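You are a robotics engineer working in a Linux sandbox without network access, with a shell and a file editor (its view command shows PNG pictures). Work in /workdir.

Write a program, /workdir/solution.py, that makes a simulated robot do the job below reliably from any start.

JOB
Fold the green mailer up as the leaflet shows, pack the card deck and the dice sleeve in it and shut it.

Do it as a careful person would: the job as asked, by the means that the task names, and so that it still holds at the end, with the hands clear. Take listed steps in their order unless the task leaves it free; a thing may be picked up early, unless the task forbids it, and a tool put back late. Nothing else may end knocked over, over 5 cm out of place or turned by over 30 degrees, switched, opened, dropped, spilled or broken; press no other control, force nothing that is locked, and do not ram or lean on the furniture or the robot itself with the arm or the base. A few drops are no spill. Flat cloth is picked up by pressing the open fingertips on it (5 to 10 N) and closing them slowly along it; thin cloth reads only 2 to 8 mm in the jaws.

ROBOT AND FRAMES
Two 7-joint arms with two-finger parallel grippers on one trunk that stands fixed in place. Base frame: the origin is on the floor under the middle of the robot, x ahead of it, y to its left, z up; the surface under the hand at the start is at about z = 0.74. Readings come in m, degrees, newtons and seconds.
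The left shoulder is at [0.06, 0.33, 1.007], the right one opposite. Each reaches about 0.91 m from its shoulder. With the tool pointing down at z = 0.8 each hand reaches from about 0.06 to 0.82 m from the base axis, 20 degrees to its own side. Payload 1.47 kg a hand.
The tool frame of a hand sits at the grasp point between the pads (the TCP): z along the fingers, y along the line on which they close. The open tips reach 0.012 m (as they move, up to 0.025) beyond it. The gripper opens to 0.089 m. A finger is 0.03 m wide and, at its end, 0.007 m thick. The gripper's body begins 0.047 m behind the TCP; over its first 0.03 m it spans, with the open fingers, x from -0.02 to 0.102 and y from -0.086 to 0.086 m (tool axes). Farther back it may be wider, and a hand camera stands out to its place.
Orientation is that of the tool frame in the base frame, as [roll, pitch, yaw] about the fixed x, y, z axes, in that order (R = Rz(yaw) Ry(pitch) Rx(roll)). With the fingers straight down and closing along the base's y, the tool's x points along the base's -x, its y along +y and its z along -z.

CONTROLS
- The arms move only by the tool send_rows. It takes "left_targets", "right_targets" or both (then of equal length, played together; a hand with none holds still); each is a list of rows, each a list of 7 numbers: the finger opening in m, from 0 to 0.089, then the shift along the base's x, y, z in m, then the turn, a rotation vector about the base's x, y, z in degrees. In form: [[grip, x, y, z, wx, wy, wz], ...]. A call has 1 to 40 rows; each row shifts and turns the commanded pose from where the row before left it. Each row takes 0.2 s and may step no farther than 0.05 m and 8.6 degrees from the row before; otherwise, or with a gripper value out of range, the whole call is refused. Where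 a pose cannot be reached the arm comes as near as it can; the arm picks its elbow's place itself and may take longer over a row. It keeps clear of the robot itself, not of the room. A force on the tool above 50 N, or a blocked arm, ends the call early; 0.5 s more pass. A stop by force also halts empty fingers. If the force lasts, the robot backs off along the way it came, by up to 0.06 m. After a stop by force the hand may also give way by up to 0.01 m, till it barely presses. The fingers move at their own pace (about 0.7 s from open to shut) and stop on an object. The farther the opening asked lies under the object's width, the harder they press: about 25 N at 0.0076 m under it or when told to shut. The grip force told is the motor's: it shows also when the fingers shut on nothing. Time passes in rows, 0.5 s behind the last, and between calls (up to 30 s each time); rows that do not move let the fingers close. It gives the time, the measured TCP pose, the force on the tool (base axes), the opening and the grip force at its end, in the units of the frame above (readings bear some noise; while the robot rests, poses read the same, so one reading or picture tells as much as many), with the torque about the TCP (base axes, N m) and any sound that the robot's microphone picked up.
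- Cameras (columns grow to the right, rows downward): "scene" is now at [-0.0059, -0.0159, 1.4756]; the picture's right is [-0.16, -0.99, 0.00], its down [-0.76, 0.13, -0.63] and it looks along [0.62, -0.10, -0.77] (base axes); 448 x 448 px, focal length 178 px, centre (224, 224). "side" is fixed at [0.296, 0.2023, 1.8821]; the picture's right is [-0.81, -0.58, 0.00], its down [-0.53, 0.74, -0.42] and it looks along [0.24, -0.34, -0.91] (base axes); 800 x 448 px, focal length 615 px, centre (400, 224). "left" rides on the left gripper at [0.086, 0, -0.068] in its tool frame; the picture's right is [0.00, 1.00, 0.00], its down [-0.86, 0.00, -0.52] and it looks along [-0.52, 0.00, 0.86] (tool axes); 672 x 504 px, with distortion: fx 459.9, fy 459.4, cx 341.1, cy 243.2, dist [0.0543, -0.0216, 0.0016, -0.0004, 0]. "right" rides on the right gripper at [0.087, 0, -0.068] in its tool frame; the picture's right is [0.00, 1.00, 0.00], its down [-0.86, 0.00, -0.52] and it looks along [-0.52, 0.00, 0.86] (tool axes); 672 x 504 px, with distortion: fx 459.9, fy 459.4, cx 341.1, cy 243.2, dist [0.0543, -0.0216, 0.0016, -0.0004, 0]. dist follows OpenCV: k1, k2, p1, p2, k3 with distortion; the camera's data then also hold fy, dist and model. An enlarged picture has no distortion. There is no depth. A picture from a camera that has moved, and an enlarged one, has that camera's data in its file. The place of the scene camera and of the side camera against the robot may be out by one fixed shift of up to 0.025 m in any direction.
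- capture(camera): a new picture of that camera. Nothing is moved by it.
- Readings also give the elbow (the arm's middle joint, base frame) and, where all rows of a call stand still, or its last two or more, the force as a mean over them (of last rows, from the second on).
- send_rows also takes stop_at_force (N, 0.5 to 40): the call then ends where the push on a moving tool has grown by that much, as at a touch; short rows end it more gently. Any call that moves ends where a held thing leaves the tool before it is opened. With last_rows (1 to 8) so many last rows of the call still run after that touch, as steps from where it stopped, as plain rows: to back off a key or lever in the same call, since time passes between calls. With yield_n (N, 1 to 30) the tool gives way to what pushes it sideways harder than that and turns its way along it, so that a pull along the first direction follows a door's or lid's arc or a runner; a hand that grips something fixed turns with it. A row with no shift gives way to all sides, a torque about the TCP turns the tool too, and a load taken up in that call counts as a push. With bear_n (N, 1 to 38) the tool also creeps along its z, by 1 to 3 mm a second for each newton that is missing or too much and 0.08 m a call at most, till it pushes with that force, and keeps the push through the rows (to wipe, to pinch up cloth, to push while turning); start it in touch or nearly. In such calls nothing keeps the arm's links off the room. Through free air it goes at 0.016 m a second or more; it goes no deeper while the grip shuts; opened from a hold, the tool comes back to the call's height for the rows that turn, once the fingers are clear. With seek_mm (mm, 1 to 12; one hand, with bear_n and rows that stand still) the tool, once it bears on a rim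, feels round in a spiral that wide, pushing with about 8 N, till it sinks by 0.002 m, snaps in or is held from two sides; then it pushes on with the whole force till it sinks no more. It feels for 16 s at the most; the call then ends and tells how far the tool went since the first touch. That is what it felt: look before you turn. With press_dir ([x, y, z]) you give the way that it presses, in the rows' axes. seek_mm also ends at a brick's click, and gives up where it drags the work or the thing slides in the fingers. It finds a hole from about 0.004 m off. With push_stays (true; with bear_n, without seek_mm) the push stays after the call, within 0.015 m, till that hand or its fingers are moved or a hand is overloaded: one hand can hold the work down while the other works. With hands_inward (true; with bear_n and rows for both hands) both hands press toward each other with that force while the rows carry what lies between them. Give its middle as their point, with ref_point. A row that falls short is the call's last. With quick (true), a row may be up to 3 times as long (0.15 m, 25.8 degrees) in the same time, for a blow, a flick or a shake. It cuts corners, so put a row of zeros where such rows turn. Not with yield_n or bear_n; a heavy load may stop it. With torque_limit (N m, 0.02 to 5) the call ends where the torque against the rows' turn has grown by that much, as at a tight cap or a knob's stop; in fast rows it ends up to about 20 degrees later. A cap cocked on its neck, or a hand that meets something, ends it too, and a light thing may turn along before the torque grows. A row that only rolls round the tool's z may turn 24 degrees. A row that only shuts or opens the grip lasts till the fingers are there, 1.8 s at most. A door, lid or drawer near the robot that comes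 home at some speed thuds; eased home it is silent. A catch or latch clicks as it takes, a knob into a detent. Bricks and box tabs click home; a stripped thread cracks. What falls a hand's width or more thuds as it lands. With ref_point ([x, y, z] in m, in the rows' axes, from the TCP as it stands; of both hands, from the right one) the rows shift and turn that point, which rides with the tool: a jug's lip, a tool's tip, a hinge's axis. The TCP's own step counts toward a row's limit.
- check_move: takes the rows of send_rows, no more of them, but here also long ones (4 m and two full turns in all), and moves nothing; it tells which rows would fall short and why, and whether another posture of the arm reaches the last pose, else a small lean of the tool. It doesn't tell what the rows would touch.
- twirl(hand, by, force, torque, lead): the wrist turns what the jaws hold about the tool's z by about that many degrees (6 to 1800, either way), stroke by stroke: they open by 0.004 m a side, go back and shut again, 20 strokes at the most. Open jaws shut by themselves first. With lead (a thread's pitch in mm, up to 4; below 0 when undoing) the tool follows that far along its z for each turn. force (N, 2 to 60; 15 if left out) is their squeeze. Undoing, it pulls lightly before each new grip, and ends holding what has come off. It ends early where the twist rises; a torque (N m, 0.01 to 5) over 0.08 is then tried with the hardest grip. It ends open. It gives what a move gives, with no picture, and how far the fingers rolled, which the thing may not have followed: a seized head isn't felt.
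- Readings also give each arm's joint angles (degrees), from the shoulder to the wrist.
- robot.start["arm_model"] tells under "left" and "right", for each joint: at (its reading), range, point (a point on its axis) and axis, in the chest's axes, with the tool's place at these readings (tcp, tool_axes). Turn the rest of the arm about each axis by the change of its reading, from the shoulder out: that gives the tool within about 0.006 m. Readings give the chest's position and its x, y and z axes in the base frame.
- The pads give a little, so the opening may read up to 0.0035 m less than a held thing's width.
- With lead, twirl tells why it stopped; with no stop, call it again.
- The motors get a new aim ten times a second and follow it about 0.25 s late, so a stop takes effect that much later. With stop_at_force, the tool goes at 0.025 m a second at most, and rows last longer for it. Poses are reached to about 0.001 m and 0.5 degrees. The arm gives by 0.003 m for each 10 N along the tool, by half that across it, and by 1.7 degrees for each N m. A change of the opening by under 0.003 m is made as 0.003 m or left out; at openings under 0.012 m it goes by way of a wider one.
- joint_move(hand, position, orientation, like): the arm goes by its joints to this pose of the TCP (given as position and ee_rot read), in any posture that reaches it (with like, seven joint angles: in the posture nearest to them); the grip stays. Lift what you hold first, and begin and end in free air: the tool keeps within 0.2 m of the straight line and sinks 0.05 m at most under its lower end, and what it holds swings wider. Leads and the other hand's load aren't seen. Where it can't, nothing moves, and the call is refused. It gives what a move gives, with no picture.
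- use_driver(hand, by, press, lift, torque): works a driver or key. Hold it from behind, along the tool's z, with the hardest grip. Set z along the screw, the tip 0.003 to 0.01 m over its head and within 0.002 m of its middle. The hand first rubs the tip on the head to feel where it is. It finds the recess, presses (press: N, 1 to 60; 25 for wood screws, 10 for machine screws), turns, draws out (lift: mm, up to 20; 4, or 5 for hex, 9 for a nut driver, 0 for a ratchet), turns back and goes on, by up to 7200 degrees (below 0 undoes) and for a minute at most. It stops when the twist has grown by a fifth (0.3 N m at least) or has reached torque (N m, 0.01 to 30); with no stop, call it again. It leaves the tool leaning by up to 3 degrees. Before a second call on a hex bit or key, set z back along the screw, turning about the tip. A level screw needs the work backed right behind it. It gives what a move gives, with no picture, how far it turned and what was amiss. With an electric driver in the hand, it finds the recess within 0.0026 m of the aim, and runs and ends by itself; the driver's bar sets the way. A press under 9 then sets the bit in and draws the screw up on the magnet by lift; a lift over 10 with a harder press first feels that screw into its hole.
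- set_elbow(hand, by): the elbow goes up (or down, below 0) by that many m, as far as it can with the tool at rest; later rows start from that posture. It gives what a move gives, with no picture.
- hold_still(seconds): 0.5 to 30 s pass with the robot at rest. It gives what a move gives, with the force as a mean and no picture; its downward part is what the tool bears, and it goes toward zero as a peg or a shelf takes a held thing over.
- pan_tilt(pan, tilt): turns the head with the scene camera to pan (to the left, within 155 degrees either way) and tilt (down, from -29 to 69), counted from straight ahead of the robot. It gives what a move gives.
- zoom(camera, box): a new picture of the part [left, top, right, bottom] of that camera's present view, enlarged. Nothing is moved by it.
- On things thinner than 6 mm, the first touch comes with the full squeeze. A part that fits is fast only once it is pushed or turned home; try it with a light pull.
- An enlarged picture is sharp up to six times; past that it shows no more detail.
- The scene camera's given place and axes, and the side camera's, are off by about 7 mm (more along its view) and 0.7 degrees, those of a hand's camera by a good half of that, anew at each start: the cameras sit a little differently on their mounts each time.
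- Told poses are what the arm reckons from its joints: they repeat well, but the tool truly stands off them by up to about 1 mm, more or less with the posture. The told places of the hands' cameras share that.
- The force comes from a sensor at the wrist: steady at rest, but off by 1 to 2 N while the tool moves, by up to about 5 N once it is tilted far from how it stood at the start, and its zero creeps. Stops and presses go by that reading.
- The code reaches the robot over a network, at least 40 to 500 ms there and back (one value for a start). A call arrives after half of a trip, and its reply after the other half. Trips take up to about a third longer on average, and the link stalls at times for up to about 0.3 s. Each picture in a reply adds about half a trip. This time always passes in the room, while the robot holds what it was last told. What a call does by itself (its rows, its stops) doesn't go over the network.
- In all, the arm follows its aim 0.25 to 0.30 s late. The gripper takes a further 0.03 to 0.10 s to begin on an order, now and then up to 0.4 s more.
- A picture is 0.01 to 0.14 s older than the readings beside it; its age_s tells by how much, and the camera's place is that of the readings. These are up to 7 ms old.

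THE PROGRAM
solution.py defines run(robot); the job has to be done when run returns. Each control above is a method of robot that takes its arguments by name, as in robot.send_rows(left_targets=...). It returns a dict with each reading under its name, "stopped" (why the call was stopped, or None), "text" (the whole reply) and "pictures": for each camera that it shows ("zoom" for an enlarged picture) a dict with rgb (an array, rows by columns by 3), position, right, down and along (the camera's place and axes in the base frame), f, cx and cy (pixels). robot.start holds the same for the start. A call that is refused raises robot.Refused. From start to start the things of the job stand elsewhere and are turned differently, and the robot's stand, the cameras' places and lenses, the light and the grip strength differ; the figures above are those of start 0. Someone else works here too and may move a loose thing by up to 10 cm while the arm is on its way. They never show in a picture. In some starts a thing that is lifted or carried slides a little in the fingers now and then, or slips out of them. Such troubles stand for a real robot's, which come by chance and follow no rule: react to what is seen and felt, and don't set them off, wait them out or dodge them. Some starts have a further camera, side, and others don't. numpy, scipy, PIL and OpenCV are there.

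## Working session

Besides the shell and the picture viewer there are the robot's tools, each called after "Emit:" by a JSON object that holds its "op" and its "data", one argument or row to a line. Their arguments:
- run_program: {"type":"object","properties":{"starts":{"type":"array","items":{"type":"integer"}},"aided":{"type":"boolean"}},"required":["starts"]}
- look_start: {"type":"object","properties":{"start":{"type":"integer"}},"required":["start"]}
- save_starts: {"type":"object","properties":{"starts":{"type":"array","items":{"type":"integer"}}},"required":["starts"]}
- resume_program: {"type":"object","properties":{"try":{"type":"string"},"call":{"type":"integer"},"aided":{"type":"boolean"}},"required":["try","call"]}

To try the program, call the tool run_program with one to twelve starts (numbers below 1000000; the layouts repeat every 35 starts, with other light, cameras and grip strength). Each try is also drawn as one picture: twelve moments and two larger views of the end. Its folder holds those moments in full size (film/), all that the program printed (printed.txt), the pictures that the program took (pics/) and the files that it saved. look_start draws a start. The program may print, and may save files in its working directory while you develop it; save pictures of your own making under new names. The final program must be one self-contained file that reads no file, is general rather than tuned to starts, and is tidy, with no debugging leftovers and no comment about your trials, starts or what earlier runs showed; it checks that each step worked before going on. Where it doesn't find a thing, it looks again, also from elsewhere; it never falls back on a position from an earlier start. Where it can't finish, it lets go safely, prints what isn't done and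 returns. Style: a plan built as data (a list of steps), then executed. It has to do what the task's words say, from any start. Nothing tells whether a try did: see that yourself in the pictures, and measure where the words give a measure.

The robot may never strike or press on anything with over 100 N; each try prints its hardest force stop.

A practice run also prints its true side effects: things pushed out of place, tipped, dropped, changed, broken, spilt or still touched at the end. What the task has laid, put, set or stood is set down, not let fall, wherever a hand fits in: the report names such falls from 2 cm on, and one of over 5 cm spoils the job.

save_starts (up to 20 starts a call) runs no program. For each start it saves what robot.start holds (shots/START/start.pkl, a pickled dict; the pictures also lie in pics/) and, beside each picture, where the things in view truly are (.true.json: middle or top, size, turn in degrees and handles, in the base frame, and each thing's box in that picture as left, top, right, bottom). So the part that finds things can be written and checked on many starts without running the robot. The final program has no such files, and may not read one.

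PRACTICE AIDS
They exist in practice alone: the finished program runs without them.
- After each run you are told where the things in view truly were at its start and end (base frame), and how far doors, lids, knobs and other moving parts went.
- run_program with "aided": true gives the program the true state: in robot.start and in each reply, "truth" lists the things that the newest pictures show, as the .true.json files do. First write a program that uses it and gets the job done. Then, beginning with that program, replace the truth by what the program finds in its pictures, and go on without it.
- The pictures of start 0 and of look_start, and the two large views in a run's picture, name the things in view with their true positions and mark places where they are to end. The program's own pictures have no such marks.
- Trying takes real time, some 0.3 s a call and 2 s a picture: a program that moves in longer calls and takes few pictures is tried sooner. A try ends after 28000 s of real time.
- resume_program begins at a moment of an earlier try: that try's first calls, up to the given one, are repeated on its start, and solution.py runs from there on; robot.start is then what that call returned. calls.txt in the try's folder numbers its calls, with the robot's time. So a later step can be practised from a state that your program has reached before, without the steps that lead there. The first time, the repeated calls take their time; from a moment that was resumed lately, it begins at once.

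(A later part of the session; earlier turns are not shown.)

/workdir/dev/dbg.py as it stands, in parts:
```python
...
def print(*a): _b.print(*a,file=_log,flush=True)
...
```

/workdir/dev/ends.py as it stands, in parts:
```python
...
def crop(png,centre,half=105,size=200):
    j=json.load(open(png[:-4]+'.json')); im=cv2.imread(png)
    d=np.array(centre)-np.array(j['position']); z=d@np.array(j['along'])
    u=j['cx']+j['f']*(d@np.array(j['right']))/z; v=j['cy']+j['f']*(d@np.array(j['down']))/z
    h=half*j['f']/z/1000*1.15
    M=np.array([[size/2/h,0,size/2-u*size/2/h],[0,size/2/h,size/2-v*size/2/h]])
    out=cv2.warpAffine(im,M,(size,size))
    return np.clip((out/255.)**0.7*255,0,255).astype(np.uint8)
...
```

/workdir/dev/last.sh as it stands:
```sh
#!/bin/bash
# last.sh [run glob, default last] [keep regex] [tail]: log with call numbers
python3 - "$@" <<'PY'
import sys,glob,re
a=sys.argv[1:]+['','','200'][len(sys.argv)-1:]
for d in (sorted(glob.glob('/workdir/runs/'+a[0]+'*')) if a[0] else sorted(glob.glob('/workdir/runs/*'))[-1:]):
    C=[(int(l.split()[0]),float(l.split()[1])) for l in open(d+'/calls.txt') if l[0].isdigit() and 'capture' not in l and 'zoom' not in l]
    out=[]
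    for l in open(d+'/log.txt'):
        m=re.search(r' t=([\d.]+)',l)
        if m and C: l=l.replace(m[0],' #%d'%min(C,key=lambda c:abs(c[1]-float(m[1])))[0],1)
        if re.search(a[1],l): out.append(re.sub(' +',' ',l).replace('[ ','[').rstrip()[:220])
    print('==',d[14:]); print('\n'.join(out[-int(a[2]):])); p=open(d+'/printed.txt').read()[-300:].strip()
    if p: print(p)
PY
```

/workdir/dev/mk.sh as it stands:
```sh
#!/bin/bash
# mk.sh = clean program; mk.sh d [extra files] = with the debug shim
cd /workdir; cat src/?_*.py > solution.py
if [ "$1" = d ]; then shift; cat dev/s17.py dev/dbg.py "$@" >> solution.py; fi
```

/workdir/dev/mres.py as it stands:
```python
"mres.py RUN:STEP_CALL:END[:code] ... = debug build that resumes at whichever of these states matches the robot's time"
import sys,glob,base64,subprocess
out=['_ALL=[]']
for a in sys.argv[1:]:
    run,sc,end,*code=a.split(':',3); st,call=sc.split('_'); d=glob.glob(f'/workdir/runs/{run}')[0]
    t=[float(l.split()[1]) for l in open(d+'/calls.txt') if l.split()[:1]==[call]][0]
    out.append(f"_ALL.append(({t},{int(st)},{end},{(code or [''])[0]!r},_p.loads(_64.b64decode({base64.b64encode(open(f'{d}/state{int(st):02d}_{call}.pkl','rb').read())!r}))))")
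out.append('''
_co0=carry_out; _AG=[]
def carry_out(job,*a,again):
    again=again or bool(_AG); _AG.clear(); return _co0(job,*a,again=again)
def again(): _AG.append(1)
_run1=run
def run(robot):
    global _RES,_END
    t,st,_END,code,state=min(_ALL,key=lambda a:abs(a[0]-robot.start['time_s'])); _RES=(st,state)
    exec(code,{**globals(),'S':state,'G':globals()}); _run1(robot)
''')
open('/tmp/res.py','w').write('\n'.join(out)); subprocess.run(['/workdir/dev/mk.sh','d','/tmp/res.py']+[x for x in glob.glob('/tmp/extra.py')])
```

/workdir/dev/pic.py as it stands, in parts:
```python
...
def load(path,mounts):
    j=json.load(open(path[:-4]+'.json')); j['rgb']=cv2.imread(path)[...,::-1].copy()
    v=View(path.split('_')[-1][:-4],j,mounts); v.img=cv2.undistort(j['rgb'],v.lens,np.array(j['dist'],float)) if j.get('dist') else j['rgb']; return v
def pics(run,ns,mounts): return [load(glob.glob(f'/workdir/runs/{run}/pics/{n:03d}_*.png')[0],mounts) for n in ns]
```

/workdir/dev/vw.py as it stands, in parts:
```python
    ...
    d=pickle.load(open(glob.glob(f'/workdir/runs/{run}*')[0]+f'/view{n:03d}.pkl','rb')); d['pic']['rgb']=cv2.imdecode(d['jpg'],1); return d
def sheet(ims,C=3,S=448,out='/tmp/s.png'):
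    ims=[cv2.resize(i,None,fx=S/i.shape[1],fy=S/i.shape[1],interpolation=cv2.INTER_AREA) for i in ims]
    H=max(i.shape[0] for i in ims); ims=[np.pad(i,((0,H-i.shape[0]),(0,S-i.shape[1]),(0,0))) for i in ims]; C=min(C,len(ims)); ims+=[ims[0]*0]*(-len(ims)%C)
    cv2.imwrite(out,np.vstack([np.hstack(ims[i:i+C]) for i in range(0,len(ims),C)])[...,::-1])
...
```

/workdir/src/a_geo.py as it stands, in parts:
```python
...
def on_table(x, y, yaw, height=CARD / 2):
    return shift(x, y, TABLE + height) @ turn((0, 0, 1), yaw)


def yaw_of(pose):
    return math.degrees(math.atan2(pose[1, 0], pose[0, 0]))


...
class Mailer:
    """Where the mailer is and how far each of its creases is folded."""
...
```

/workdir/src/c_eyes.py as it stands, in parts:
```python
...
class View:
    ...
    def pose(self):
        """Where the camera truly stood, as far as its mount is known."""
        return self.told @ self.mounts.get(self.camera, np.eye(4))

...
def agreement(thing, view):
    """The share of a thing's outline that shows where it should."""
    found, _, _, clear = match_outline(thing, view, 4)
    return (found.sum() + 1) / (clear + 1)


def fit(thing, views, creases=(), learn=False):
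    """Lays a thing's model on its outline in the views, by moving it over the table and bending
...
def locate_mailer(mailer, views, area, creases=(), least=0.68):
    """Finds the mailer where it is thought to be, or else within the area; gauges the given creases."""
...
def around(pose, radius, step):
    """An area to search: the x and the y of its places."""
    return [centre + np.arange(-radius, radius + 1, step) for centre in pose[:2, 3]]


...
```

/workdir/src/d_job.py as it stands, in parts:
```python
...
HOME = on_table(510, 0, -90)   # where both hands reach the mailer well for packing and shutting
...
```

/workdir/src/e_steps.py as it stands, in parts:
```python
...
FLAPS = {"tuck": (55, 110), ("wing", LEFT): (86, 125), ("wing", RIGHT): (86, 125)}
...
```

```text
truly, at the start (base frame, m): green mailer middle [0.5, -0.068, 0.741], turned -154.0 degrees; card deck middle [0.467, 0.182, 0.749], turned -117.0 degrees; green mailer inside top [0.502, -0.071, 0.742], turned -154.0 degrees; dice sleeve middle [0.441, -0.356, 0.751], turned -31.0 degrees; green mailer front wall middle [0.464, 0.008, 0.741], turned to 0.0 degrees (shut 90.0, open 0.0); green mailer right back ear middle [0.435, -0.191, 0.741], turned to 0.0 degrees (shut 90.0, open 0.0); green mailer left front ear middle [0.566, 0.055, 0.741], turned to -0.0 degrees (shut 90.0, open 0.0); green mailer right lid wing middle [0.478, -0.266, 0.741], turned to 0.0 degrees (shut 90.0, open 0.0); green mailer right wall top middle [0.36, -0.135, 0.741], turned to -0.0 degrees (shut 90.0, open 0.0); green mailer right outer wall middle [0.39, -0.12, 0.741], turned to -0.0 degrees (shut 90.0, open 0.0); green mailer right inner wall middle [0.331, -0.149, 0.741], turned to -0.0 degrees (shut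 90.0, open 0.0); green mailer right front ear middle [0.364, -0.041, 0.741], turned to -0.0 degrees (shut 90.0, open 0.0); green mailer back wall middle [0.537, -0.144, 0.741], turned to -0.0 degrees (shut 90.0, open 0.0); green mailer lid middle [0.573, -0.219, 0.741], turned to -0.0 degrees (shut 90.0, open 0.0); green mailer left outer wall middle [0.61, -0.015, 0.741], turned to -0.0 degrees (shut 90.0, open 0.0); green mailer left wall top middle [0.64, -0.001, 0.741], turned to 0.0 degrees (shut 90.0, open 0.0)
truly, at the end (base frame, m): green mailer middle [0.514, 0.003, 0.741], turned -90.0 degrees; card deck middle [0.516, 0.002, 0.751], turned 90.0 degrees; green mailer inside top [0.518, 0.003, 0.742], turned -90.0 degrees; dice sleeve middle [0.498, 0.003, 0.772], turned 90.0 degrees; green mailer right wall top middle [0.513, -0.086, 0.803], turned to 90.8 degrees (shut 90.0, open 0.0); green mailer left wall top middle [0.514, 0.091, 0.803], turned to 91.0 degrees (shut 90.0, open 0.0); green mailer right outer wall middle [0.513, -0.088, 0.772], turned to 89.6 degrees (shut 90.0, open 0.0); green mailer left outer wall middle [0.514, 0.094, 0.772], turned to 89.6 degrees (shut 90.0, open 0.0); green mailer right inner wall middle [0.513, -0.084, 0.772], turned to 89.3 degrees (shut 90.0, open 0.0); green mailer left inner wall middle [0.514, 0.089, 0.772], turned to 89.0 degrees (shut 90.0, open 0.0); green mailer left lid wing middle [0.514, 0.082, 0.778], turned to 98.4 degrees (shut 90.0, open 0.0); green mailer right front ear middle [0.483, -0.086, 0.771], turned to 89.7 degrees (shut 90.0, open 0.0); green mailer right lid wing middle [0.514, -0.075, 0.778], turned to 103.2 degrees (shut 90.0, open 0.0); green mailer left front ear middle [0.484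, 0.091, 0.771], turned to 89.5 degrees (shut 90.0, open 0.0); green mailer right back ear middle [0.543, -0.086, 0.77], turned to 89.5 degrees (shut 90.0, open 0.0); green mailer left back ear middle [0.544, 0.091, 0.77], turned to 89.5 degrees (shut 90.0, open 0.0)
truly, parts that move: green mailer front wall turns from 90 (shut) to 0 (open) degrees: 0 at the start, 0 to 145.9 on the way, 89.4 at the end; green mailer right back ear turns from 90 (shut) to 0 (open) degrees: 0 at the start, -34.7 to 154.2 on the way, 89.5 at the end; green mailer left front ear turns from 90 (shut) to 0 (open) degrees: -0 at the start, -10.1 to 166.2 on the way, 89.5 at the end; green mailer right lid wing turns from 90 (shut) to 0 (open) degrees: 0 at the start, 0 to 172 on the way, 103.2 at the end; green mailer right wall top turns from 90 (shut) to 0 (open) degrees: -0 at the start, -0 to 103.4 on the way, 90.8 at the end; green mailer right outer wall turns from 90 (shut) to 0 (open) degrees: -0 at the start, -0 to 90.5 on the way, 89.6 at the end; green mailer right inner wall turns from 90 (shut) to 0 (open) degrees: -0 at the start, -0 to 107.1 on the way, 89.3 at the end; green mailer right front ear turns from 90 (shut) to 0 (open) degrees: -0 at the start, -10.1 to 168.4 on the way, 89.7 at the end
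The mailer is folded, packed and shut.

start 219: the program ran to its end; ended at 1042 s after 572 calls; force stops 0; side effects: none; picture: runs/074_start219/film.png
truly, at the start (base frame, m): green mailer middle [0.491, -0.104, 0.741], turned -6.0 degrees; card deck middle [0.463, 0.361, 0.749], turned 125.0 degrees; green mailer inside top [0.492, -0.1, 0.742], turned -6.0 degrees; dice sleeve middle [0.448, -0.285, 0.751], turned -37.0 degrees; green mailer tuck flap middle [0.516, 0.142, 0.741], turned to -0.0 degrees (shut 90.0, open 0.0); green mailer left lid wing middle [0.403, 0.074, 0.741], turned to 0.0 degrees (shut 90.0, open 0.0); green mailer left front ear middle [0.372, -0.176, 0.741], turned to -0.0 degrees (shut 90.0, open 0.0); green mailer front wall middle [0.483, -0.188, 0.741], turned to 0.0 degrees (shut 90.0, open 0.0); green mailer lid middle [0.508, 0.063, 0.741], turned to -0.0 degrees (shut 90.0, open 0.0); green mailer left outer wall middle [0.37, -0.092, 0.741], turned to -0.0 degrees (shut 90.0, open 0.0); green mailer left wall top middle [0.337, -0.089, 0.741], turned to -0.0 degrees (shut 90.0, open 0.0); green mailer left back ear middle [0.388, -0.011, 0.741], turned to 0.0 degrees (shut 90.0, open 0.0); green mailer left inner wall middle [0.304, -0.086, 0.741], turned to -0.0 degrees (shut 90.0, open 0.0); green mailer back wall middle [0.5, -0.02, 0.741], turned to -0.0 degrees (shut 90.0, open 0.0); green mailer right front ear middle [0.594, -0.198, 0.741], turned to -0.0 degrees (shut 90.0, open 0.0); green mailer right lid wing middle [0.613, 0.053, 0.741], turned to 0.0 degrees (shut 90.0, open 0.0)
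truly, at the end (base frame, m): green mailer middle [0.515, 0.003, 0.741], turned -91.0 degrees; card deck middle [0.516, 0.005, 0.751], turned -91.0 degrees; green mailer inside top [0.519, 0.003, 0.742], turned -91.0 degrees; dice sleeve middle [0.501, 0.006, 0.772], turned 88.0 degrees; green mailer right wall top middle [0.513, -0.086, 0.803], turned to 89.3 degrees (shut 90.0, open 0.0); green mailer left wall top middle [0.516, 0.092, 0.803], turned to 88.9 degrees (shut 90.0, open 0.0); green mailer right outer wall middle [0.513, -0.088, 0.772], turned to 89.6 degrees (shut 90.0, open 0.0); green mailer left outer wall middle [0.516, 0.094, 0.772], turned to 89.6 degrees (shut 90.0, open 0.0); green mailer right inner wall middle [0.513, -0.083, 0.773], turned to 90.8 degrees (shut 90.0, open 0.0); green mailer left inner wall middle [0.516, 0.089, 0.773], turned to 91.1 degrees (shut 90.0, open 0.0); green mailer left lid wing middle [0.516, 0.082, 0.778], turned to 98.2 degrees (shut 90.0, open 0.0); green mailer left front ear middle [0.486, 0.092, 0.771], turned to 89.5 degrees (shut 90.0, open 0.0); green mailer right back ear middle [0.542, -0.086, 0.77], turned to 89.5 degrees (shut 90.0, open 0.0); green mailer right lid wing middle [0.513, -0.074, 0.778], turned to 103.2 degrees (shut 90.0, open 0.0); green mailer right front ear middle [0.483, -0.085, 0.771], turned to 89.5 degrees (shut 90.0, open 0.0); green mailer left back ear middle [0.546, 0.091, 0.77], turned to 89.5 degrees (shut 90.0, open 0.0)
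truly, parts that move: green mailer tuck flap turns from 90 (shut) to 0 (open) degrees: -0 at the start, -0 to 133.7 on the way, 88.3 at the end; green mailer left lid wing turns from 90 (shut) to 0 (open) degrees: 0 at the start, 0 to 172 on the way, 98.2 at the end; green mailer left front ear turns from 90 (shut) to 0 (open) degrees: -0 at the start, -10.2 to 167.1 on the way, 89.5 at the end; green mailer front wall turns from 90 (shut) to 0 (open) degrees: 0 at the start, 0 to 145.9 on the way, 89.4 at the end; green mailer lid turns from 90 (shut) to 0 (open) degrees: -0 at the start, -0.5 to 91.3 on the way, 91.3 at the end; green mailer left outer wall turns from 90 (shut) to 0 (open) degrees: -0 at the start, -0 to 90.4 on the way, 89.6 at the end; green mailer left wall top turns from 90 (shut) to 0 (open) degrees: -0 at the start, -0 to 103.5 on the way, 88.9 at the end; green mailer left back ear turns from 90 (shut) to 0 (open) degrees: 0 at the start, -1.2 to 155.3 on the way, 89.5 at the end
The mailer is folded, packed and shut.

start 220: the program ran to its end; ended at 1388 s after 679 calls; force stops 0; side effects: none; picture: runs/074_start220/film.png
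truly, at the start (base frame, m): green mailer middle [0.562, -0.161, 0.741], turned -133.0 degrees; card deck middle [0.529, 0.178, 0.749], turned 24.0 degrees; green mailer inside top [0.565, -0.164, 0.742], turned -133.0 degrees; dice sleeve middle [0.508, -0.378, 0.751], turned 73.0 degrees; green mailer right back ear middle [0.547, -0.3, 0.741], turned to 0.0 degrees (shut 90.0, open 0.0); green mailer right inner wall middle [0.434, -0.3, 0.741], turned to 0.0 degrees (shut 90.0, open 0.0); green mailer right wall top middle [0.456, -0.276, 0.741], turned to 0.0 degrees (shut 90.0, open 0.0); green mailer right outer wall middle [0.479, -0.251, 0.741], turned to -0.0 degrees (shut 90.0, open 0.0); green mailer right lid wing middle [0.614, -0.354, 0.741], turned to 0.0 degrees (shut 90.0, open 0.0); green mailer left front ear middle [0.576, -0.023, 0.741], turned to -0.0 degrees (shut 90.0, open 0.0); green mailer front wall middle [0.5, -0.104, 0.741], turned to 0.0 degrees (shut 90.0, open 0.0); green mailer right front ear middle [0.425, -0.188, 0.741], turned to -0.0 degrees (shut 90.0, open 0.0); green mailer back wall middle [0.624, -0.219, 0.741], turned to -0.0 degrees (shut 90.0, open 0.0); green mailer lid middle [0.685, -0.275, 0.741], turned to -0.0 degrees (shut 90.0, open 0.0); green mailer left outer wall middle [0.644, -0.072, 0.741], turned to -0.0 degrees (shut 90.0, open 0.0); green mailer left wall top middle [0.667, -0.047, 0.741], turned to 0.0 degrees (shut 90.0, open 0.0)
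truly, at the end (base frame, m): green mailer middle [0.512, 0.003, 0.741], turned -90.0 degrees; green mailer inside top [0.516, 0.003, 0.742], turned -90.0 degrees; dice sleeve middle [0.499, 0.002, 0.772], turned 90.0 degrees; green mailer right wall top middle [0.512, -0.086, 0.803], turned to 90.5 degrees (shut 90.0, open 0.0); green mailer left wall top middle [0.512, 0.092, 0.803], turned to 90.7 degrees (shut 90.0, open 0.0); green mailer right outer wall middle [0.512, -0.088, 0.772], turned to 89.6 degrees (shut 90.0, open 0.0); green mailer left outer wall middle [0.512, 0.094, 0.772], turned to 89.6 degrees (shut 90.0, open 0.0); green mailer right inner wall middle [0.512, -0.083, 0.772], turned to 89.5 degrees (shut 90.0, open 0.0); green mailer left inner wall middle [0.512, 0.089, 0.772], turned to 89.3 degrees (shut 90.0, open 0.0); green mailer left lid wing middle [0.512, 0.082, 0.778], turned to 98.8 degrees (shut 90.0, open 0.0); green mailer left front ear middle [0.482, 0.092, 0.771], turned to 89.5 degrees (shut 90.0, open 0.0); green mailer right front ear middle [0.481, -0.085, 0.771], turned to 89.7 degrees (shut 90.0, open 0.0); green mailer right lid wing middle [0.512, -0.074, 0.778], turned to 103.2 degrees (shut 90.0, open 0.0); green mailer right back ear middle [0.541, -0.086, 0.77], turned to 89.5 degrees (shut 90.0, open 0.0); green mailer left back ear middle [0.542, 0.091, 0.77], turned to 89.5 degrees (shut 90.0, open 0.0); green mailer lid middle [0.512, 0.003, 0.801], turned to 91.3 degrees (shut 90.0, open 0.0)
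truly, parts that move: green mailer right back ear turns from 90 (shut) to 0 (open) degrees: 0 at the start, -34.9 to 154.2 on the way, 89.5 at the end; green mailer right inner wall turns from 90 (shut) to 0 (open) degrees: 0 at the start, 0 to 102.1 on the way, 89.5 at the end; green mailer right wall top turns from 90 (shut) to 0 (open) degrees: 0 at the start, 0 to 103.1 on the way, 90.5 at the end; green mailer right outer wall turns from 90 (shut) to 0 (open) degrees: -0 at the start, -0 to 90.5 on the way, 89.6 at the end; green mailer right lid wing turns from 90 (shut) to 0 (open) degrees: 0 at the start, 0 to 172 on the way, 103.2 at the end; green mailer left front ear turns from 90 (shut) to 0 (open) degrees: -0 at the start, -9.9 to 165.6 on the way, 89.5 at the end; green mailer front wall turns from 90 (shut) to 0 (open) degrees: 0 at the start, 0 to 145.8 on the way, 89.3 at the end; green mailer right front ear turns from 90 (shut) to 0 (open) degrees: -0 at the start, -9.9 to 167.5 on the way, 89.7 at the end
Could not put the dice sleeve aside: the fingers came down on the dice sleeve
Could not slide the blank to the table's edge: the blank does not slide to the table's edge
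The mailer is folded, packed and shut.

start 221: the program ran to its end; ended at 1144 s after 540 calls; force stops 0; side effects: none; picture: runs/074_start221/film.png
truly, at the start (base frame, m): green mailer middle [0.416, -0.086, 0.741], turned -73.0 degrees; card deck middle [0.527, 0.232, 0.749], turned -32.0 degrees; green mailer inside top [0.42, -0.085, 0.742], turned -73.0 degrees; dice sleeve middle [0.403, -0.35, 0.751], turned 155.0 degrees; green mailer left back ear middle [0.462, 0.046, 0.741], turned to 0.0 degrees (shut 90.0, open 0.0); green mailer left wall top middle [0.37, 0.063, 0.741], turned to 0.0 degrees (shut 90.0, open 0.0); green mailer left outer wall middle [0.38, 0.031, 0.741], turned to -0.0 degrees (shut 90.0, open 0.0); green mailer left lid wing middle [0.546, 0.065, 0.741], turned to 0.0 degrees (shut 90.0, open 0.0); green mailer left inner wall middle [0.361, 0.094, 0.741], turned to 0.0 degrees (shut 90.0, open 0.0); green mailer back wall middle [0.497, -0.061, 0.741], turned to -0.0 degrees (shut 90.0, open 0.0); green mailer lid middle [0.577, -0.036, 0.741], turned to -0.0 degrees (shut 90.0, open 0.0); green mailer left front ear middle [0.304, -0.003, 0.741], turned to -0.0 degrees (shut 90.0, open 0.0); green mailer right front ear middle [0.37, -0.217, 0.741], turned to -0.0 degrees (shut 90.0, open 0.0); green mailer right wall top middle [0.462, -0.234, 0.741], turned to 0.0 degrees (shut 90.0, open 0.0); green mailer right inner wall middle [0.472, -0.266, 0.741], turned to 0.0 degrees (shut 90.0, open 0.0); green mailer right outer wall middle [0.452, -0.202, 0.741], turned to -0.0 degrees (shut 90.0, open 0.0)
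truly, at the end (base frame, m): green mailer middle [0.512, 0.003, 0.741], turned -90.0 degrees; green mailer inside top [0.516, 0.003, 0.742], turned -90.0 degrees; dice sleeve middle [0.498, 0.002, 0.772], turned -89.0 degrees; green mailer right wall top middle [0.513, -0.086, 0.803], turned to 87.9 degrees (shut 90.0, open 0.0); green mailer left wall top middle [0.511, 0.091, 0.803], turned to 87.8 degrees (shut 90.0, open 0.0); green mailer right outer wall middle [0.513, -0.088, 0.772], turned to 89.6 degrees (shut 90.0, open 0.0); green mailer left outer wall middle [0.511, 0.094, 0.772], turned to 89.6 degrees (shut 90.0, open 0.0); green mailer right inner wall middle [0.513, -0.084, 0.773], turned to 92.1 degrees (shut 90.0, open 0.0); green mailer left inner wall middle [0.511, 0.089, 0.773], turned to 92.2 degrees (shut 90.0, open 0.0); green mailer left lid wing middle [0.511, 0.082, 0.778], turned to 99.0 degrees (shut 90.0, open 0.0); green mailer right front ear middle [0.482, -0.086, 0.771], turned to 89.8 degrees (shut 90.0, open 0.0); green mailer right lid wing middle [0.512, -0.074, 0.778], turned to 103.2 degrees (shut 90.0, open 0.0); green mailer left front ear middle [0.481, 0.091, 0.771], turned to 89.5 degrees (shut 90.0, open 0.0); green mailer left back ear middle [0.541, 0.092, 0.77], turned to 89.5 degrees (shut 90.0, open 0.0); green mailer right back ear middle [0.542, -0.085, 0.77], turned to 90.0 degrees (shut 90.0, open 0.0); green mailer lid middle [0.512, 0.003, 0.801], turned to 91.1 degrees (shut 90.0, open 0.0)
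truly, parts that move: green mailer left back ear turns from 90 (shut) to 0 (open) degrees: 0 at the start, -1.2 to 155.8 on the way, 89.5 at the end; green mailer left wall top turns from 90 (shut) to 0 (open) degrees: 0 at the start, 0 to 103.8 on the way, 87.8 at the end; green mailer left outer wall turns from 90 (shut) to 0 (open) degrees: -0 at the start, -0 to 90.4 on the way, 89.6 at the end; green mailer left lid wing turns from 90 (shut) to 0 (open) degrees: 0 at the start, 0 to 172 on the way, 99 at the end; green mailer left inner wall turns from 90 (shut) to 0 (open) degrees: 0 at the start, 0 to 94.2 on the way, 92.2 at the end; green mailer back wall turns from 90 (shut) to 0 (open) degrees: -0 at the start, -0.7 to 145.4 on the way, 91.2 at the end; green mailer lid turns from 90 (shut) to 0 (open) degrees: -0 at the start, -0.7 to 91.1 on the way, 91.1 at the end; green mailer left front ear turns from 90 (shut) to 0 (open) degrees: -0 at the start, -10.1 to 167.5 on the way, 89.5 at the end
The mailer is folded, packed and shut.
```

```bash
cd /workdir
ls runs/074_start212/pics | wc -l; ls runs/074_start212/pics | tr '\n' ' ' | sed 's/\.json//g; s/[0-9]*_[a-z]*\.png //g' | cut -c1-1500; echo; awk '$1>=95 && $1<=150' runs/074_start212/calls.txt | awk '{printf "%s:%s:%s ", $1,$2,substr($4,1,4)} END{print ""}'; cat dev/pic.py
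```

```text
162
000_left 000_right 000_scene 000_side 007_scene 009_left 012_right 016_scene 022_left 025_left 044_scene 050_right 052_right 058_right 061_left 076_left 081_right 095_left 099_right 103_left 105_left 108_left 111_right 114_right 116_right 119_left 121_right 124_left 159_left 162_right 166_right 173_right 197_left 200_right 204_scene 206_left 208_right 211_left 213_left 217_right 219_right 227_left 229_right 233_scene 235_left 237_right 239_left 242_left 244_left 246_right 249_right 252_right 259_left 261_right 265_scene 267_left 269_right 271_left 274_left 277_right 279_right 287_left 289_right 292_scene 294_left 296_right 298_left 301_left 304_right 306_right 314_left 316_right 319_scene 321_left 323_right 326_left 328_left 331_right 333_right 335_left 338_right 

95:182.3:capt 96:187.5:join 97:187.7:capt 98:189.8:join 99:191.6:send 100:191.8:capt 101:193.5:send 102:194.8:send 103:199.7:join 104:201.4:send 105:203.5:send 106:209.1:send 107:211.0:send 108:212.8:send 109:214.3:send 110:215.9:send 111:217.4:send 112:219.4:send 113:221.9:send 114:225.3:send 115:241.0:hold 116:256.8:hold 117:272.5:hold 118:275.2:send 119:276.2:send 120:278.3:send 121:280.0:send 122:281.2:send 123:282.7:send 124:284.2:send 125:286.0:send 126:290.7:join 127:292.9:send 128:293.1:capt 129:294.7:send 130:297.0:join 131:297.2:capt 132:300.3:send 133:302.4:join 134:304.9:send 135:305.1:capt 136:307.4:send 137:309.0:send 138:310.6:send 139:312.1:send 140:313.1:send 141:313.4:capt 142:316.8:join 143:318.5:send 144:320.8:send 145:322.6:send 146:324.5:send 147:326.3:send 148:327.8:send 149:329.4:send 150:330.9:send 
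"views from the pictures that a run took"
import json,cv2,numpy as np,glob
from solution import *
def load(path,mounts):
    j=json.load(open(path[:-4]+'.json')); j['rgb']=cv2.imread(path)[...,::-1].copy()
    v=View(path.split('_')[-1][:-4],j,mounts); v.img=cv2.undistort(j['rgb'],v.lens,np.array(j['dist'],float)) if j.get('dist') else j['rgb']; return v
def pics(run,ns,mounts): return [load(glob.glob(f'/workdir/runs/{run}/pics/{n:03d}_*.png')[0],mounts) for n in ns]
```

View /workdir/runs/074_start212/film.png

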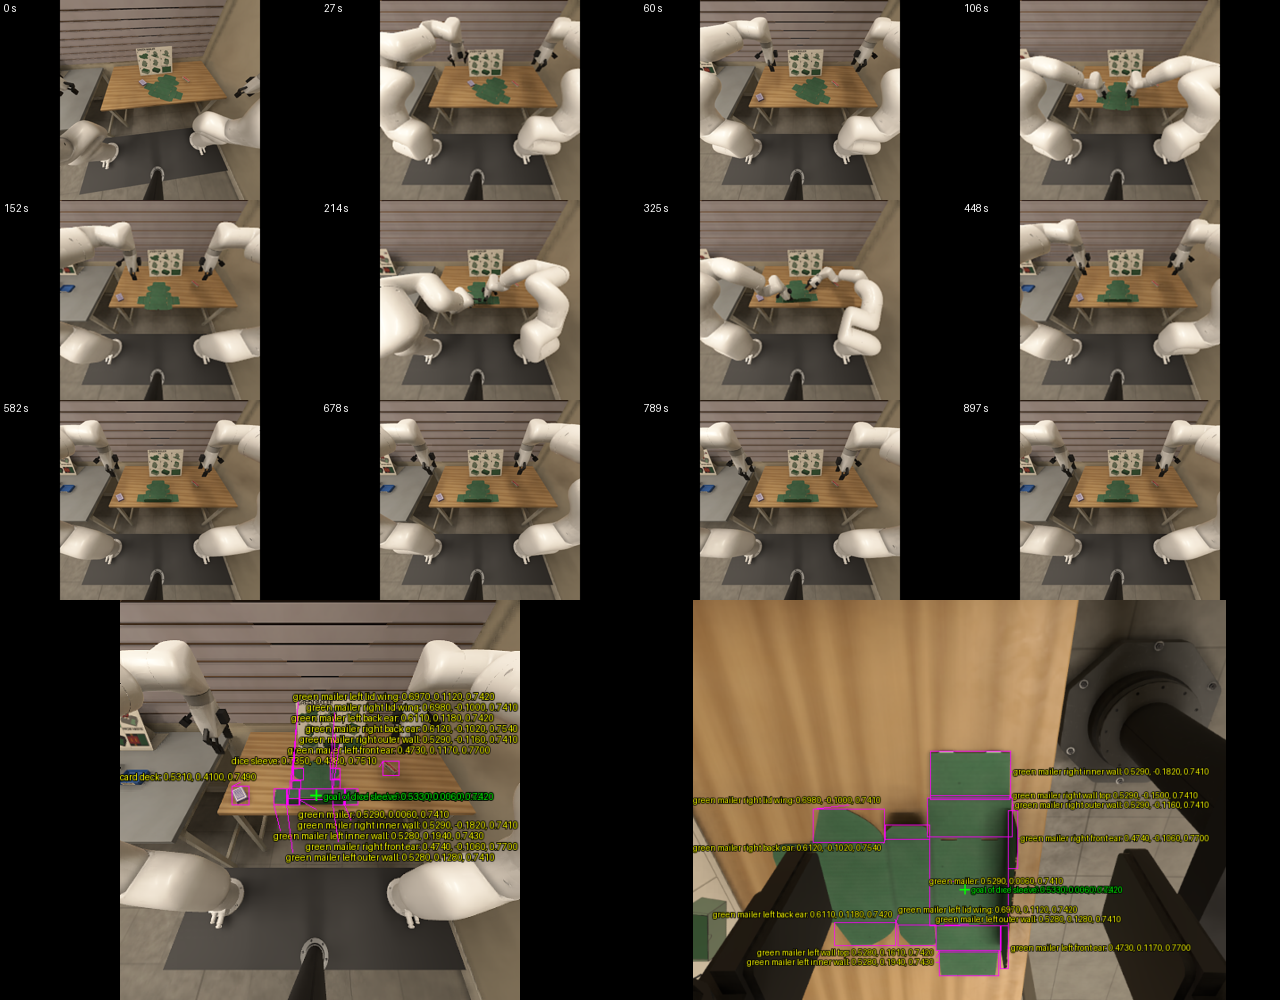

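```bash
cd /workdir; ls runs/074_start217/pics | grep png | sed 's/.png//' | tail -50 | tr '\n' ' '; echo; awk '$1>=520 && $1<=600' runs/074_start217/calls.txt | awk '{printf "%s:%s:%s ", $1,$2,substr($4,1,4)} END{print ""}'; cat dev/ends.py
```

```text
385_left 387_right 391_left 397_left 434_right 438_left 442_right 458_left 460_right 465_left 474_right 484_left 486_right 491_right 500_left 510_right 512_left 516_right 538_left 551_left 569_left 573_right 577_left 599_left 603_right 609_left 611_right 615_left 636_left 640_right 646_left 648_right 652_left 674_left 678_right 684_left 686_right 690_left 711_left 715_right 721_left 723_right 727_left 748_left 752_right 758_left 760_right 764_left 785_left 789_right 
520:987.5:send 521:988.7:join 522:990.4:send 523:990.4:capt 524:991.9:send 525:993.5:send 526:995.2:send 527:996.9:join 528:998.1:send 529:998.9:send 530:1000.5:send 531:1002.7:send 532:1003.6:send 533:1009.1:send 534:1010.4:send 535:1019.0:send 536:1023.6:send 537:1025.0:send 538:1026.3:send 539:1027.9:send 540:1028.9:send 541:1030.5:send 542:1032.7:join 543:1034.9:send 544:1035.0:capt 545:1036.5:send 546:1037.7:join 547:1039.3:send 548:1039.4:capt 549:1041.8:send 550:1043.2:send 551:1044.0:send 552:1045.0:send 553:1047.0:join 554:1047.1:capt 555:1049.2:join 556:1049.2:capt 557:1052.6:send 558:1053.8:join 559:1055.4:send 560:1055.5:capt 561:1057.0:send 562:1058.7:send 563:1061.1:send 564:1063.1:join 565:1065.3:send 566:1066.1:send 567:1067.7:send 568:1069.3:send 569:1074.4:send 570:1075.8:send 571:1084.4:send 572:1089.0:send 573:1090.4:send 574:1091.7:send 575:1093.3:send 576:1094.3:send 577:1095.9:send 578:1097.8:join 579:1100.0:send 580:1100.1:capt 581:1102.4:send 582:1104.4:join 583:1106.0:send 584:1106.1:capt 585:1108.5:send 586:1109.9:send 587:1110.7:send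 588:1111.6:send 589:1112.8:join 590:1112.9:capt 591:1114.5:join 592:1114.6:capt 593:1117.1:send 594:1118.3:join 595:1120.0:send 596:1120.0:capt 597:1121.5:send 598:1123.2:send 599:1124.8:send 600:1125.9:join 
import sys,glob,json,numpy as np,cv2
def crop(png,centre,half=105,size=200):
    j=json.load(open(png[:-4]+'.json')); im=cv2.imread(png)
    d=np.array(centre)-np.array(j['position']); z=d@np.array(j['along'])
    u=j['cx']+j['f']*(d@np.array(j['right']))/z; v=j['cy']+j['f']*(d@np.array(j['down']))/z
    h=half*j['f']/z/1000*1.15
    M=np.array([[size/2/h,0,size/2-u*size/2/h],[0,size/2/h,size/2-v*size/2/h]])
    out=cv2.warpAffine(im,M,(size,size))
    return np.clip((out/255.)**0.7*255,0,255).astype(np.uint8)
cells=[]
for d in sorted(glob.glob('runs/'+sys.argv[1]+'*')):
    P=sorted(glob.glob(d+'/pics/*_left.png'),key=lambda p:int(p.split('/')[-1].split('_')[0]))
    R=sorted(glob.glob(d+'/pics/*_right.png'),key=lambda p:int(p.split('/')[-1].split('_')[0]))
    row=np.hstack([crop(p,(0.513,0.004,0.78)) for p in (R[-3],P[-1],R[-1])])
    cv2.putText(row,d.split('_')[-1],(4,16),0,0.55,(255,255,255),2); cells.append(row)
if len(cells)%2: cells.append(cells[0]*0)
cv2.imwrite('/tmp/ends.png',np.vstack([np.hstack(cells[i:i+2]) for i in range(0,len(cells),2)]))
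```

```bash
cd /workdir && cat > /tmp/sheet.py <<'EOF'
import sys,glob,json,numpy as np,cv2
src=open('/workdir/dev/ends.py').read().split('cells=[]')[0]; exec(src)
run=sys.argv[1]; c=eval(sys.argv[2]); ns=[int(x) for x in sys.argv[3].split(',')]; half=float(sys.argv[4]) if len(sys.argv)>4 else 150
cells=[]
for n in ns:
    p=glob.glob(f'/workdir/runs/{run}/pics/{n:03d}_*.png')[0]; im=crop(p,c,half,300); cv2.putText(im,p.split('/')[-1][:-4],(4,16),0,0.55,(255,255,255),2); cells.append(im)
while len(cells)%4: cells.append(cells[0]*0)
cv2.imwrite('/tmp/s.png',np.vstack([np.hstack(cells[i:i+4]) for i in range(0,len(cells),4)]))
EOF
cp /tmp/sheet.py dev/crops.py; python3 dev/crops.py 074_start217 '(0.53,0.0,0.81)' 538,551,569,573,577,599,603,609,611,636,785,789 130
```

```text
(no output)
```

View /tmp/s.png

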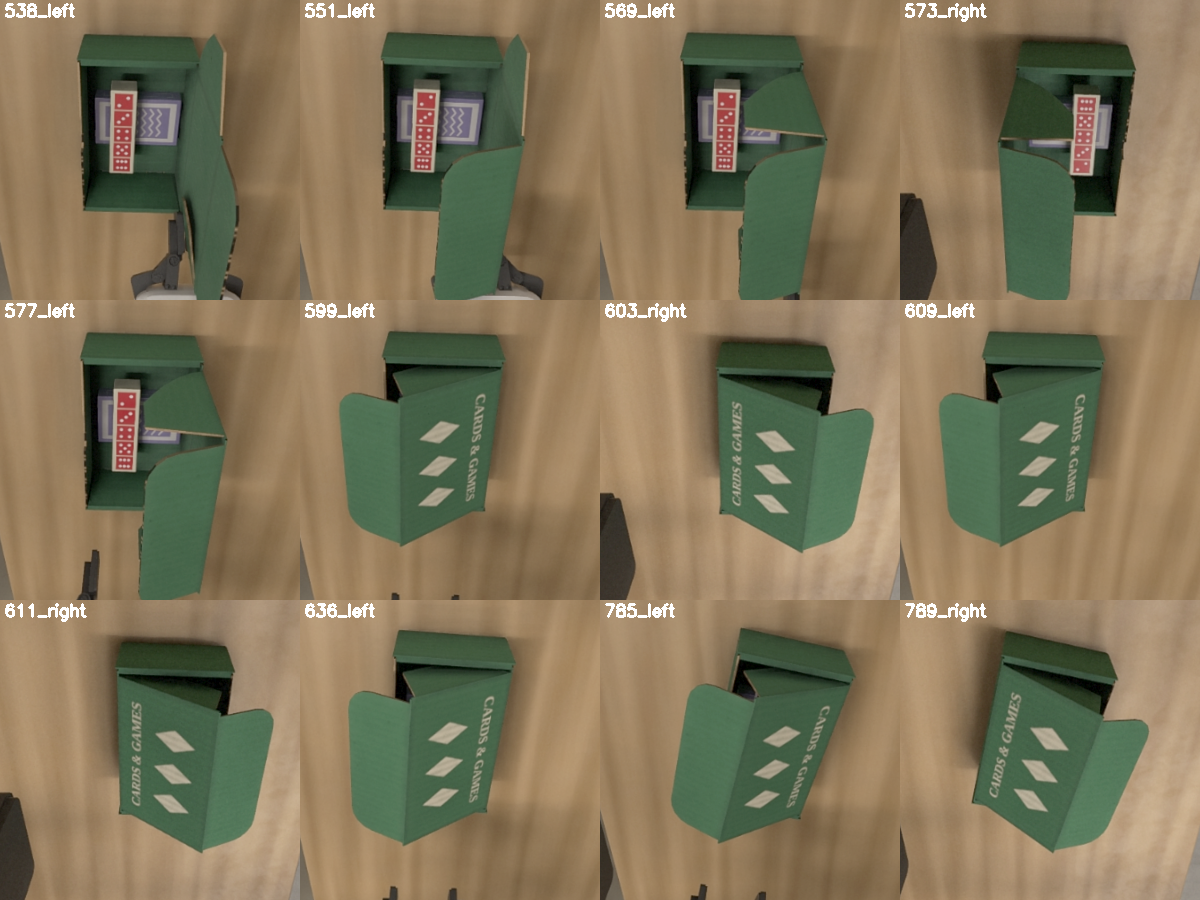

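```bash
cd /workdir
awk '$1>=505 && $1<=524' runs/074_start217/calls.txt | awk '{printf "%s:%s:%s ", $1,$2,substr($4,1,4)} END{print ""}'; ls runs/074_start217/pics | grep png | sed 's/.png//' | head -48 | tr '\n' ' '; ls runs/067_start30/state1*
```

```text
505:964.0:send 506:967.8:send 507:969.0:send 508:970.1:send 509:971.7:send 510:972.7:send 511:974.3:send 512:975.9:send 513:977.7:join 514:979.3:send 515:979.4:capt 516:981.1:send 517:982.9:join 518:984.5:send 519:984.6:capt 520:987.5:send 521:988.7:join 522:990.4:send 523:990.4:capt 524:991.9:send 
000_left 000_right 000_scene 000_side 008_scene 011_left 013_right 017_scene 023_left 025_left 044_scene 050_right 052_right 071_right 075_left 088_left 093_right 107_left 111_right 115_left 117_left 120_left 123_right 126_right 128_right 131_left 133_right 136_left 171_left 174_right 178_right 185_right 210_right 214_left 219_right 242_right 247_left 251_left 274_left 278_right 283_left 298_right 300_left 305_left 311_left 326_right 361_left 365_right runs/067_start30/state10_312.pkl
runs/067_start30/state11_381.pkl
runs/067_start30/state12_427.pkl
runs/067_start30/state13_452.pkl
runs/067_start30/state14_511.pkl
runs/067_start30/state15_527.pkl
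runs/067_start30/state16_556.pkl
```

```bash
cd /workdir && cat > /tmp/c217.py <<'EOF'
from pic import *
import pickle,glob
np.set_printoptions(precision=1,suppress=True,linewidth=200)
R='074_start217'; M={}; m=Mailer(on_table(420,0,-90))
V=pics(R,(107,111),M); print(locate_mailer(m,V,around(m.pose,130,10)))
V=pics(R,(115,117,120,123,126,128),M); print(fit(m,V,learn=True),m.pose[:2,3])
def show(n): print(n,m.pose[:2,3],round(yaw_of(m.pose),1),{k:round(float(v),1) for k,v in m.angle.items() if k in('lid','tuck','back','front') or k[0]=='wing'})
S=pickle.load(open('runs/067_start30/state15_527.pkl','rb')); t=S['things']['mailer']
m.pose=HOME; m.angle=dict(t['angle']); m.locked={-1,1}
V=pics(R,(569,573),M); print(locate_mailer(m,V,around(m.pose,130,10),list(FLAPS)),[round(agreement(m,v),2) for v in V],end=' '); show('flaps')
t.update(pose=m.pose,angle=dict(m.angle)); S['eyes']['mounts']=M; S['aim']=None; S['holds']={}; S['grip']={-1:89,1:89}; S['call']=519; S['A']={}; S['T']={}
pickle.dump(S,open('runs/074_start217/state15_519.pkl','wb'))
V=pics(R,(577,),M); print(fit(m,V,['lid','tuck','back']),end=' '); show(577)
m.angle.update(lid=90,tuck=90)
V=pics(R,(599,603),M); print(locate_mailer(m,V,around(m.pose,130,10),['lid']),end=' '); show('after')
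V=pics(R,(609,611),M); print(locate_mailer(m,V,around(m.pose,130,10),['lid','tuck']),end=' '); show('retry')
t.update(pose=m.pose,angle=dict(m.angle)); S['call']=556; pickle.dump(S,open('runs/074_start217/state15_556.pkl','wb'))
EOF
dev/py /tmp/c217.py; for r in 062 067; do dev/last.sh $r 'look.* tu=' 1 | grep look | cut -c1-110; done
```

```text
True
0.9981634527089073 [398.2  -1.5]
True [np.float64(1.0), np.float64(0.99)] flaps [514.3   5.1] -92.5 {'front': 90.2, 'back': 88.6, 'lid': 0.9, 'tuck': 72.0, ('wing', -1): 98.0, ('wing', 1): 102.0}
0.9563492063492064 577 [514.1   5.3] -92.5 {'front': 90.2, 'back': 88.6, 'lid': 0.9, 'tuck': 71.4, ('wing', -1): 98.0, ('wing', 1): 102.0}
True after [515.2   6.2] -92.6 {'front': 87.9, 'back': 89.7, 'lid': 58.0, 'tuck': 90.0, ('wing', -1): 98.0, ('wing', 1): 102.0}
True retry [515.1   6.3] -92.6 {'front': 88.1, 'back': 89.8, 'lid': 57.0, 'tuck': 56.0, ('wing', -1): 98.0, ('wing', 1): 102.0}
 look v65 q=0.98 err=-0.4,0.1,0.2 fr=90/90 ba=89/90 tu=72/73 wL=98/99 wR=102/104
 look v72 q=0.99 err=-0.5,-0.8,0.7 fr=91/90 ba=89/90 tu=70/72 wL=98/99 wR=104/104
 look v74 q=0.99 err=-0.6,0.1,0.1 fr=90/90 ba=89/90 tu=72/73 wL=98/99 wR=102/104
 look v66 q=0.99 err=1.2,0.3,-0.6 fr=91/90 ba=89/90 tu=72/73 wL=96/98 wR=104/104
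 look v89 q=0.99 err=1.5,0.0,-1.1 fr=91/91 ba=89/90 tu=72/72 wL=98/98 wR=102/104
 look v67 q=0.98 err=0.4,-0.3,0.0 fr=90/90 ba=89/90 tu=72/72 wL=98/99 wR=102/104
 look v68 q=0.97 err=-1.4,-1.0,-0.5 fr=90/90 ba=89/90 tu=70/70 wL=98/99 wR=102/104
 look v68 q=0.98 err=0.3,-0.1,-0.3 fr=91/90 ba=89/90 tu=70/71 wL=98/98 wR=102/104
 look v65 q=0.98 err=0.9,-0.7,-0.0 fr=90/90 ba=89/90 tu=72/72 wL=98/99 wR=104/104
 look v70 q=0.98 err=0.8,0.3,-0.8 fr=90/90 ba=88/90 tu=72/74 wL=98/100 wR=102/104
 look v66 q=0.95 err=0.9,0.7,-0.1 fr=90/90 ba=89/90 tu=72/72 wL=98/98 wR=102/104
 look v70 q=0.99 err=0.2,-0.4,-0.0 fr=90/90 ba=89/90 tu=72/72 wL=98/99 wR=102/104
 look v67 q=0.98 err=1.6,0.1,0.1 fr=91/90 ba=89/90 tu=70/72 wL=98/99 wR=102/104
 look v66 q=0.99 err=1.5,0.1,0.2 fr=90/90 ba=89/90 tu=72/72 wL=98/99 wR=102/104
 look v70 q=0.98 err=-0.1,0.1,-0.7 fr=90/90 ba=88/90 tu=70/71 wL=98/98 wR=102/104
 look v100 q=0.99 err=0.5,-0.8,0.0 fr=91/91 ba=89/90 tu=70/71 wL=98/98 wR=102/104
```

```bash
cd /workdir && dev/last.sh 067_start30 'shut_lid' 16 | cut -c1-170; for r in 062 067; do dev/last.sh $r 'shut_lid.*\|l' 20 | awk '/==/{n=0} /shut_lid/{n++; if(n==4||n==5) printf "%s | ", substr($0,index($0,"|l")); if(n==5) print ""}' | sed 's/ba=[0-9]* //g; s/w[LR]=[0-9]* *//g; s/dbox=[^ ]* //g' | cut -c1-150; done; python3 dev/mres.py '074_start217:15_519:16'; echo 'TRIES=1' >> solution.py
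```

```text
== 067_start30
STEP 15 shut_lid call=527
swing<shut_lid:1443 #530 |r e=0,0,0 F=0,0,0 g=50.0 dbox=-1,-0,0,-0 wR=104 tu=71 wL=98
shut_lid:1445 #532 |r e=0,0,0 F=0,0,0 g=50.0 dbox=-1,-0,0,-0 wR=104 tu=71 wL=98
shut_lid:1446 #533 |r e=1,1,6 F=-2,0,11 g=51.2 dbox=-1,-0,0,-0 wR=104 tu=71 wL=98
swing<shut_lid:1449 #536 |l e=0,1,0 F=0,0,0 g=43.2 dbox=-1,-0,0,-0 tu=71 wR=104 wL=98
shut_lid:1450 #537 |l e=0,1,0 F=0,0,0 g=43.2 dbox=-1,-0,0,-0 tu=72 wR=104 wL=98
shut_lid:1451 #538 |l e=0,0,0 F=0,0,1 g=43.6 dbox=-1,-0,0,-0 tu=107 wR=104 wL=98
shut_lid:1452 #539 |l e=1,0,1 F=0,0,2 g=29.2 dbox=-1,-0,0,-0 tu=114 wR=104 wL=98
shut_lid:1453 #540 |l e=-1,0,1 F=-2,1,4 g=46.4 dbox=-1,-0,0,-0 tu=112 li=71 wR=103 wL=98
shut_lid:1454 #541 |l e=0,0,0 F=1,0,1 g=72.0 dbox=-1,-0,0,-0 tu=104 wR=103 li=68 wL=98
shut_lid:1455 #543 |l e=2,0,3 F=1,1,4 g=72.4 dbox=-1,-0,0,-0 wR=103 wL=98
shut_lid:1457 #545 |r e=-1,0,-1 F=0,0,1 g=50.0 dbox=-1,-0,0,-0 wR=103 wL=98
shut_lid:1458 #546 |r e=0,0,0 F=0,0,0 g=50.0 dbox=-1,-0,0,-0 wL=98 wR=103
shut_lid:1459 #547 |l e=2,0,3 F=0,0,0 g=71.6 dbox=-1,-0,0,-0 wL=98 wR=103
shut_lid:1460 #548 |l e=2,0,2 F=0,0,0 g=71.6 dbox=-1,-0,0,-0 wL=98 wR=103
|l e=0,0,1 F=0,0,2 g=28.4 tu=113 | |l e=-1,0,1 F=-1,-2,2 g=48.4 tu=108 li=70 | 
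|l e=0,0,0 F=0,0,1 g=29.6 tu=113 li=5 | |l e=0,-1,1 F=-3,0,2 g=46.0 tu=110 li=72 | 
|l e=0,0,1 F=-1,0,2 g=27.9 tu=114 li=4 | |l e=1,0,0 F=-1,0,1 g=46.4 tu=112 li=71 | 
|l e=0,0,0 F=-1,0,4 g=29.6 tu=114 | |l e=-1,0,0 F=-2,0,3 g=48.1 tu=113 li=70 | 
|l e=-1,0,0 F=-1,0,3 g=29.6 tu=114 | |l e=-2,0,0 F=-2,0,2 g=48.4 tu=109 li=72 | 
|l e=0,0,0 F=-1,-2,1 g=29.7 tu=114 | |l e=-1,-1,0 F=-2,-1,3 g=48.4 INdice=27,-14,31,-4,0 tu=110 li=70 | 
|l e=0,0,1 F=0,0,2 g=27.7 tu=114 | |l e=-1,0,0 F=-1,0,1 g=46.8 tu=107 li=71 | 
|l e=-1,0,0 F=-1,0,1 g=29.3 tu=114 | |l e=-2,-1,0 F=-2,0,2 g=48.4 tu=106 li=71 | 
|l e=1,0,1 F=-1,0,2 g=28.4 tu=114 li=4 | |l e=-1,0,0 F=-2,1,3 g=46.0 tu=105 li=73 | 
|l e=0,1,1 F=-1,-1,2 g=28.4 tu=114 | |l e=0,0,1 F=-1,0,2 g=48.9 tu=113 li=68 | 
|l e=1,0,1 F=0,0,2 g=29.2 tu=114 | |l e=-1,0,1 F=-2,1,4 g=46.4 tu=112 li=71 | 
|l e=1,0,1 F=-1,1,2 g=28.0 tu=114 li=4 | |l e=-1,0,0 F=-2,0,2 g=48.0 tu=104 li=71 | 
|l e=-1,0,-1 F=-2,0,1 g=30.8 tu=114 | |l e=-2,0,0 F=-2,-1,3 g=46.4 tu=111 li=72 | 
|l e=0,0,1 F=0,0,2 g=28.9 tu=114 | |l e=-2,0,1 F=-1,0,3 g=48.3 tu=109 li=70 | 
|l e=0,0,0 F=-1,0,1 g=29.6 tu=114 | |l e=-1,0,1 F=-1,0,1 g=46.8 tu=112 li=70 | 
|l e=0,0,0 F=-1,0,1 g=29.7 tu=114 | |l e=-1,0,1 F=-1,0,2 g=46.4 tu=110 li=71 | 
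```

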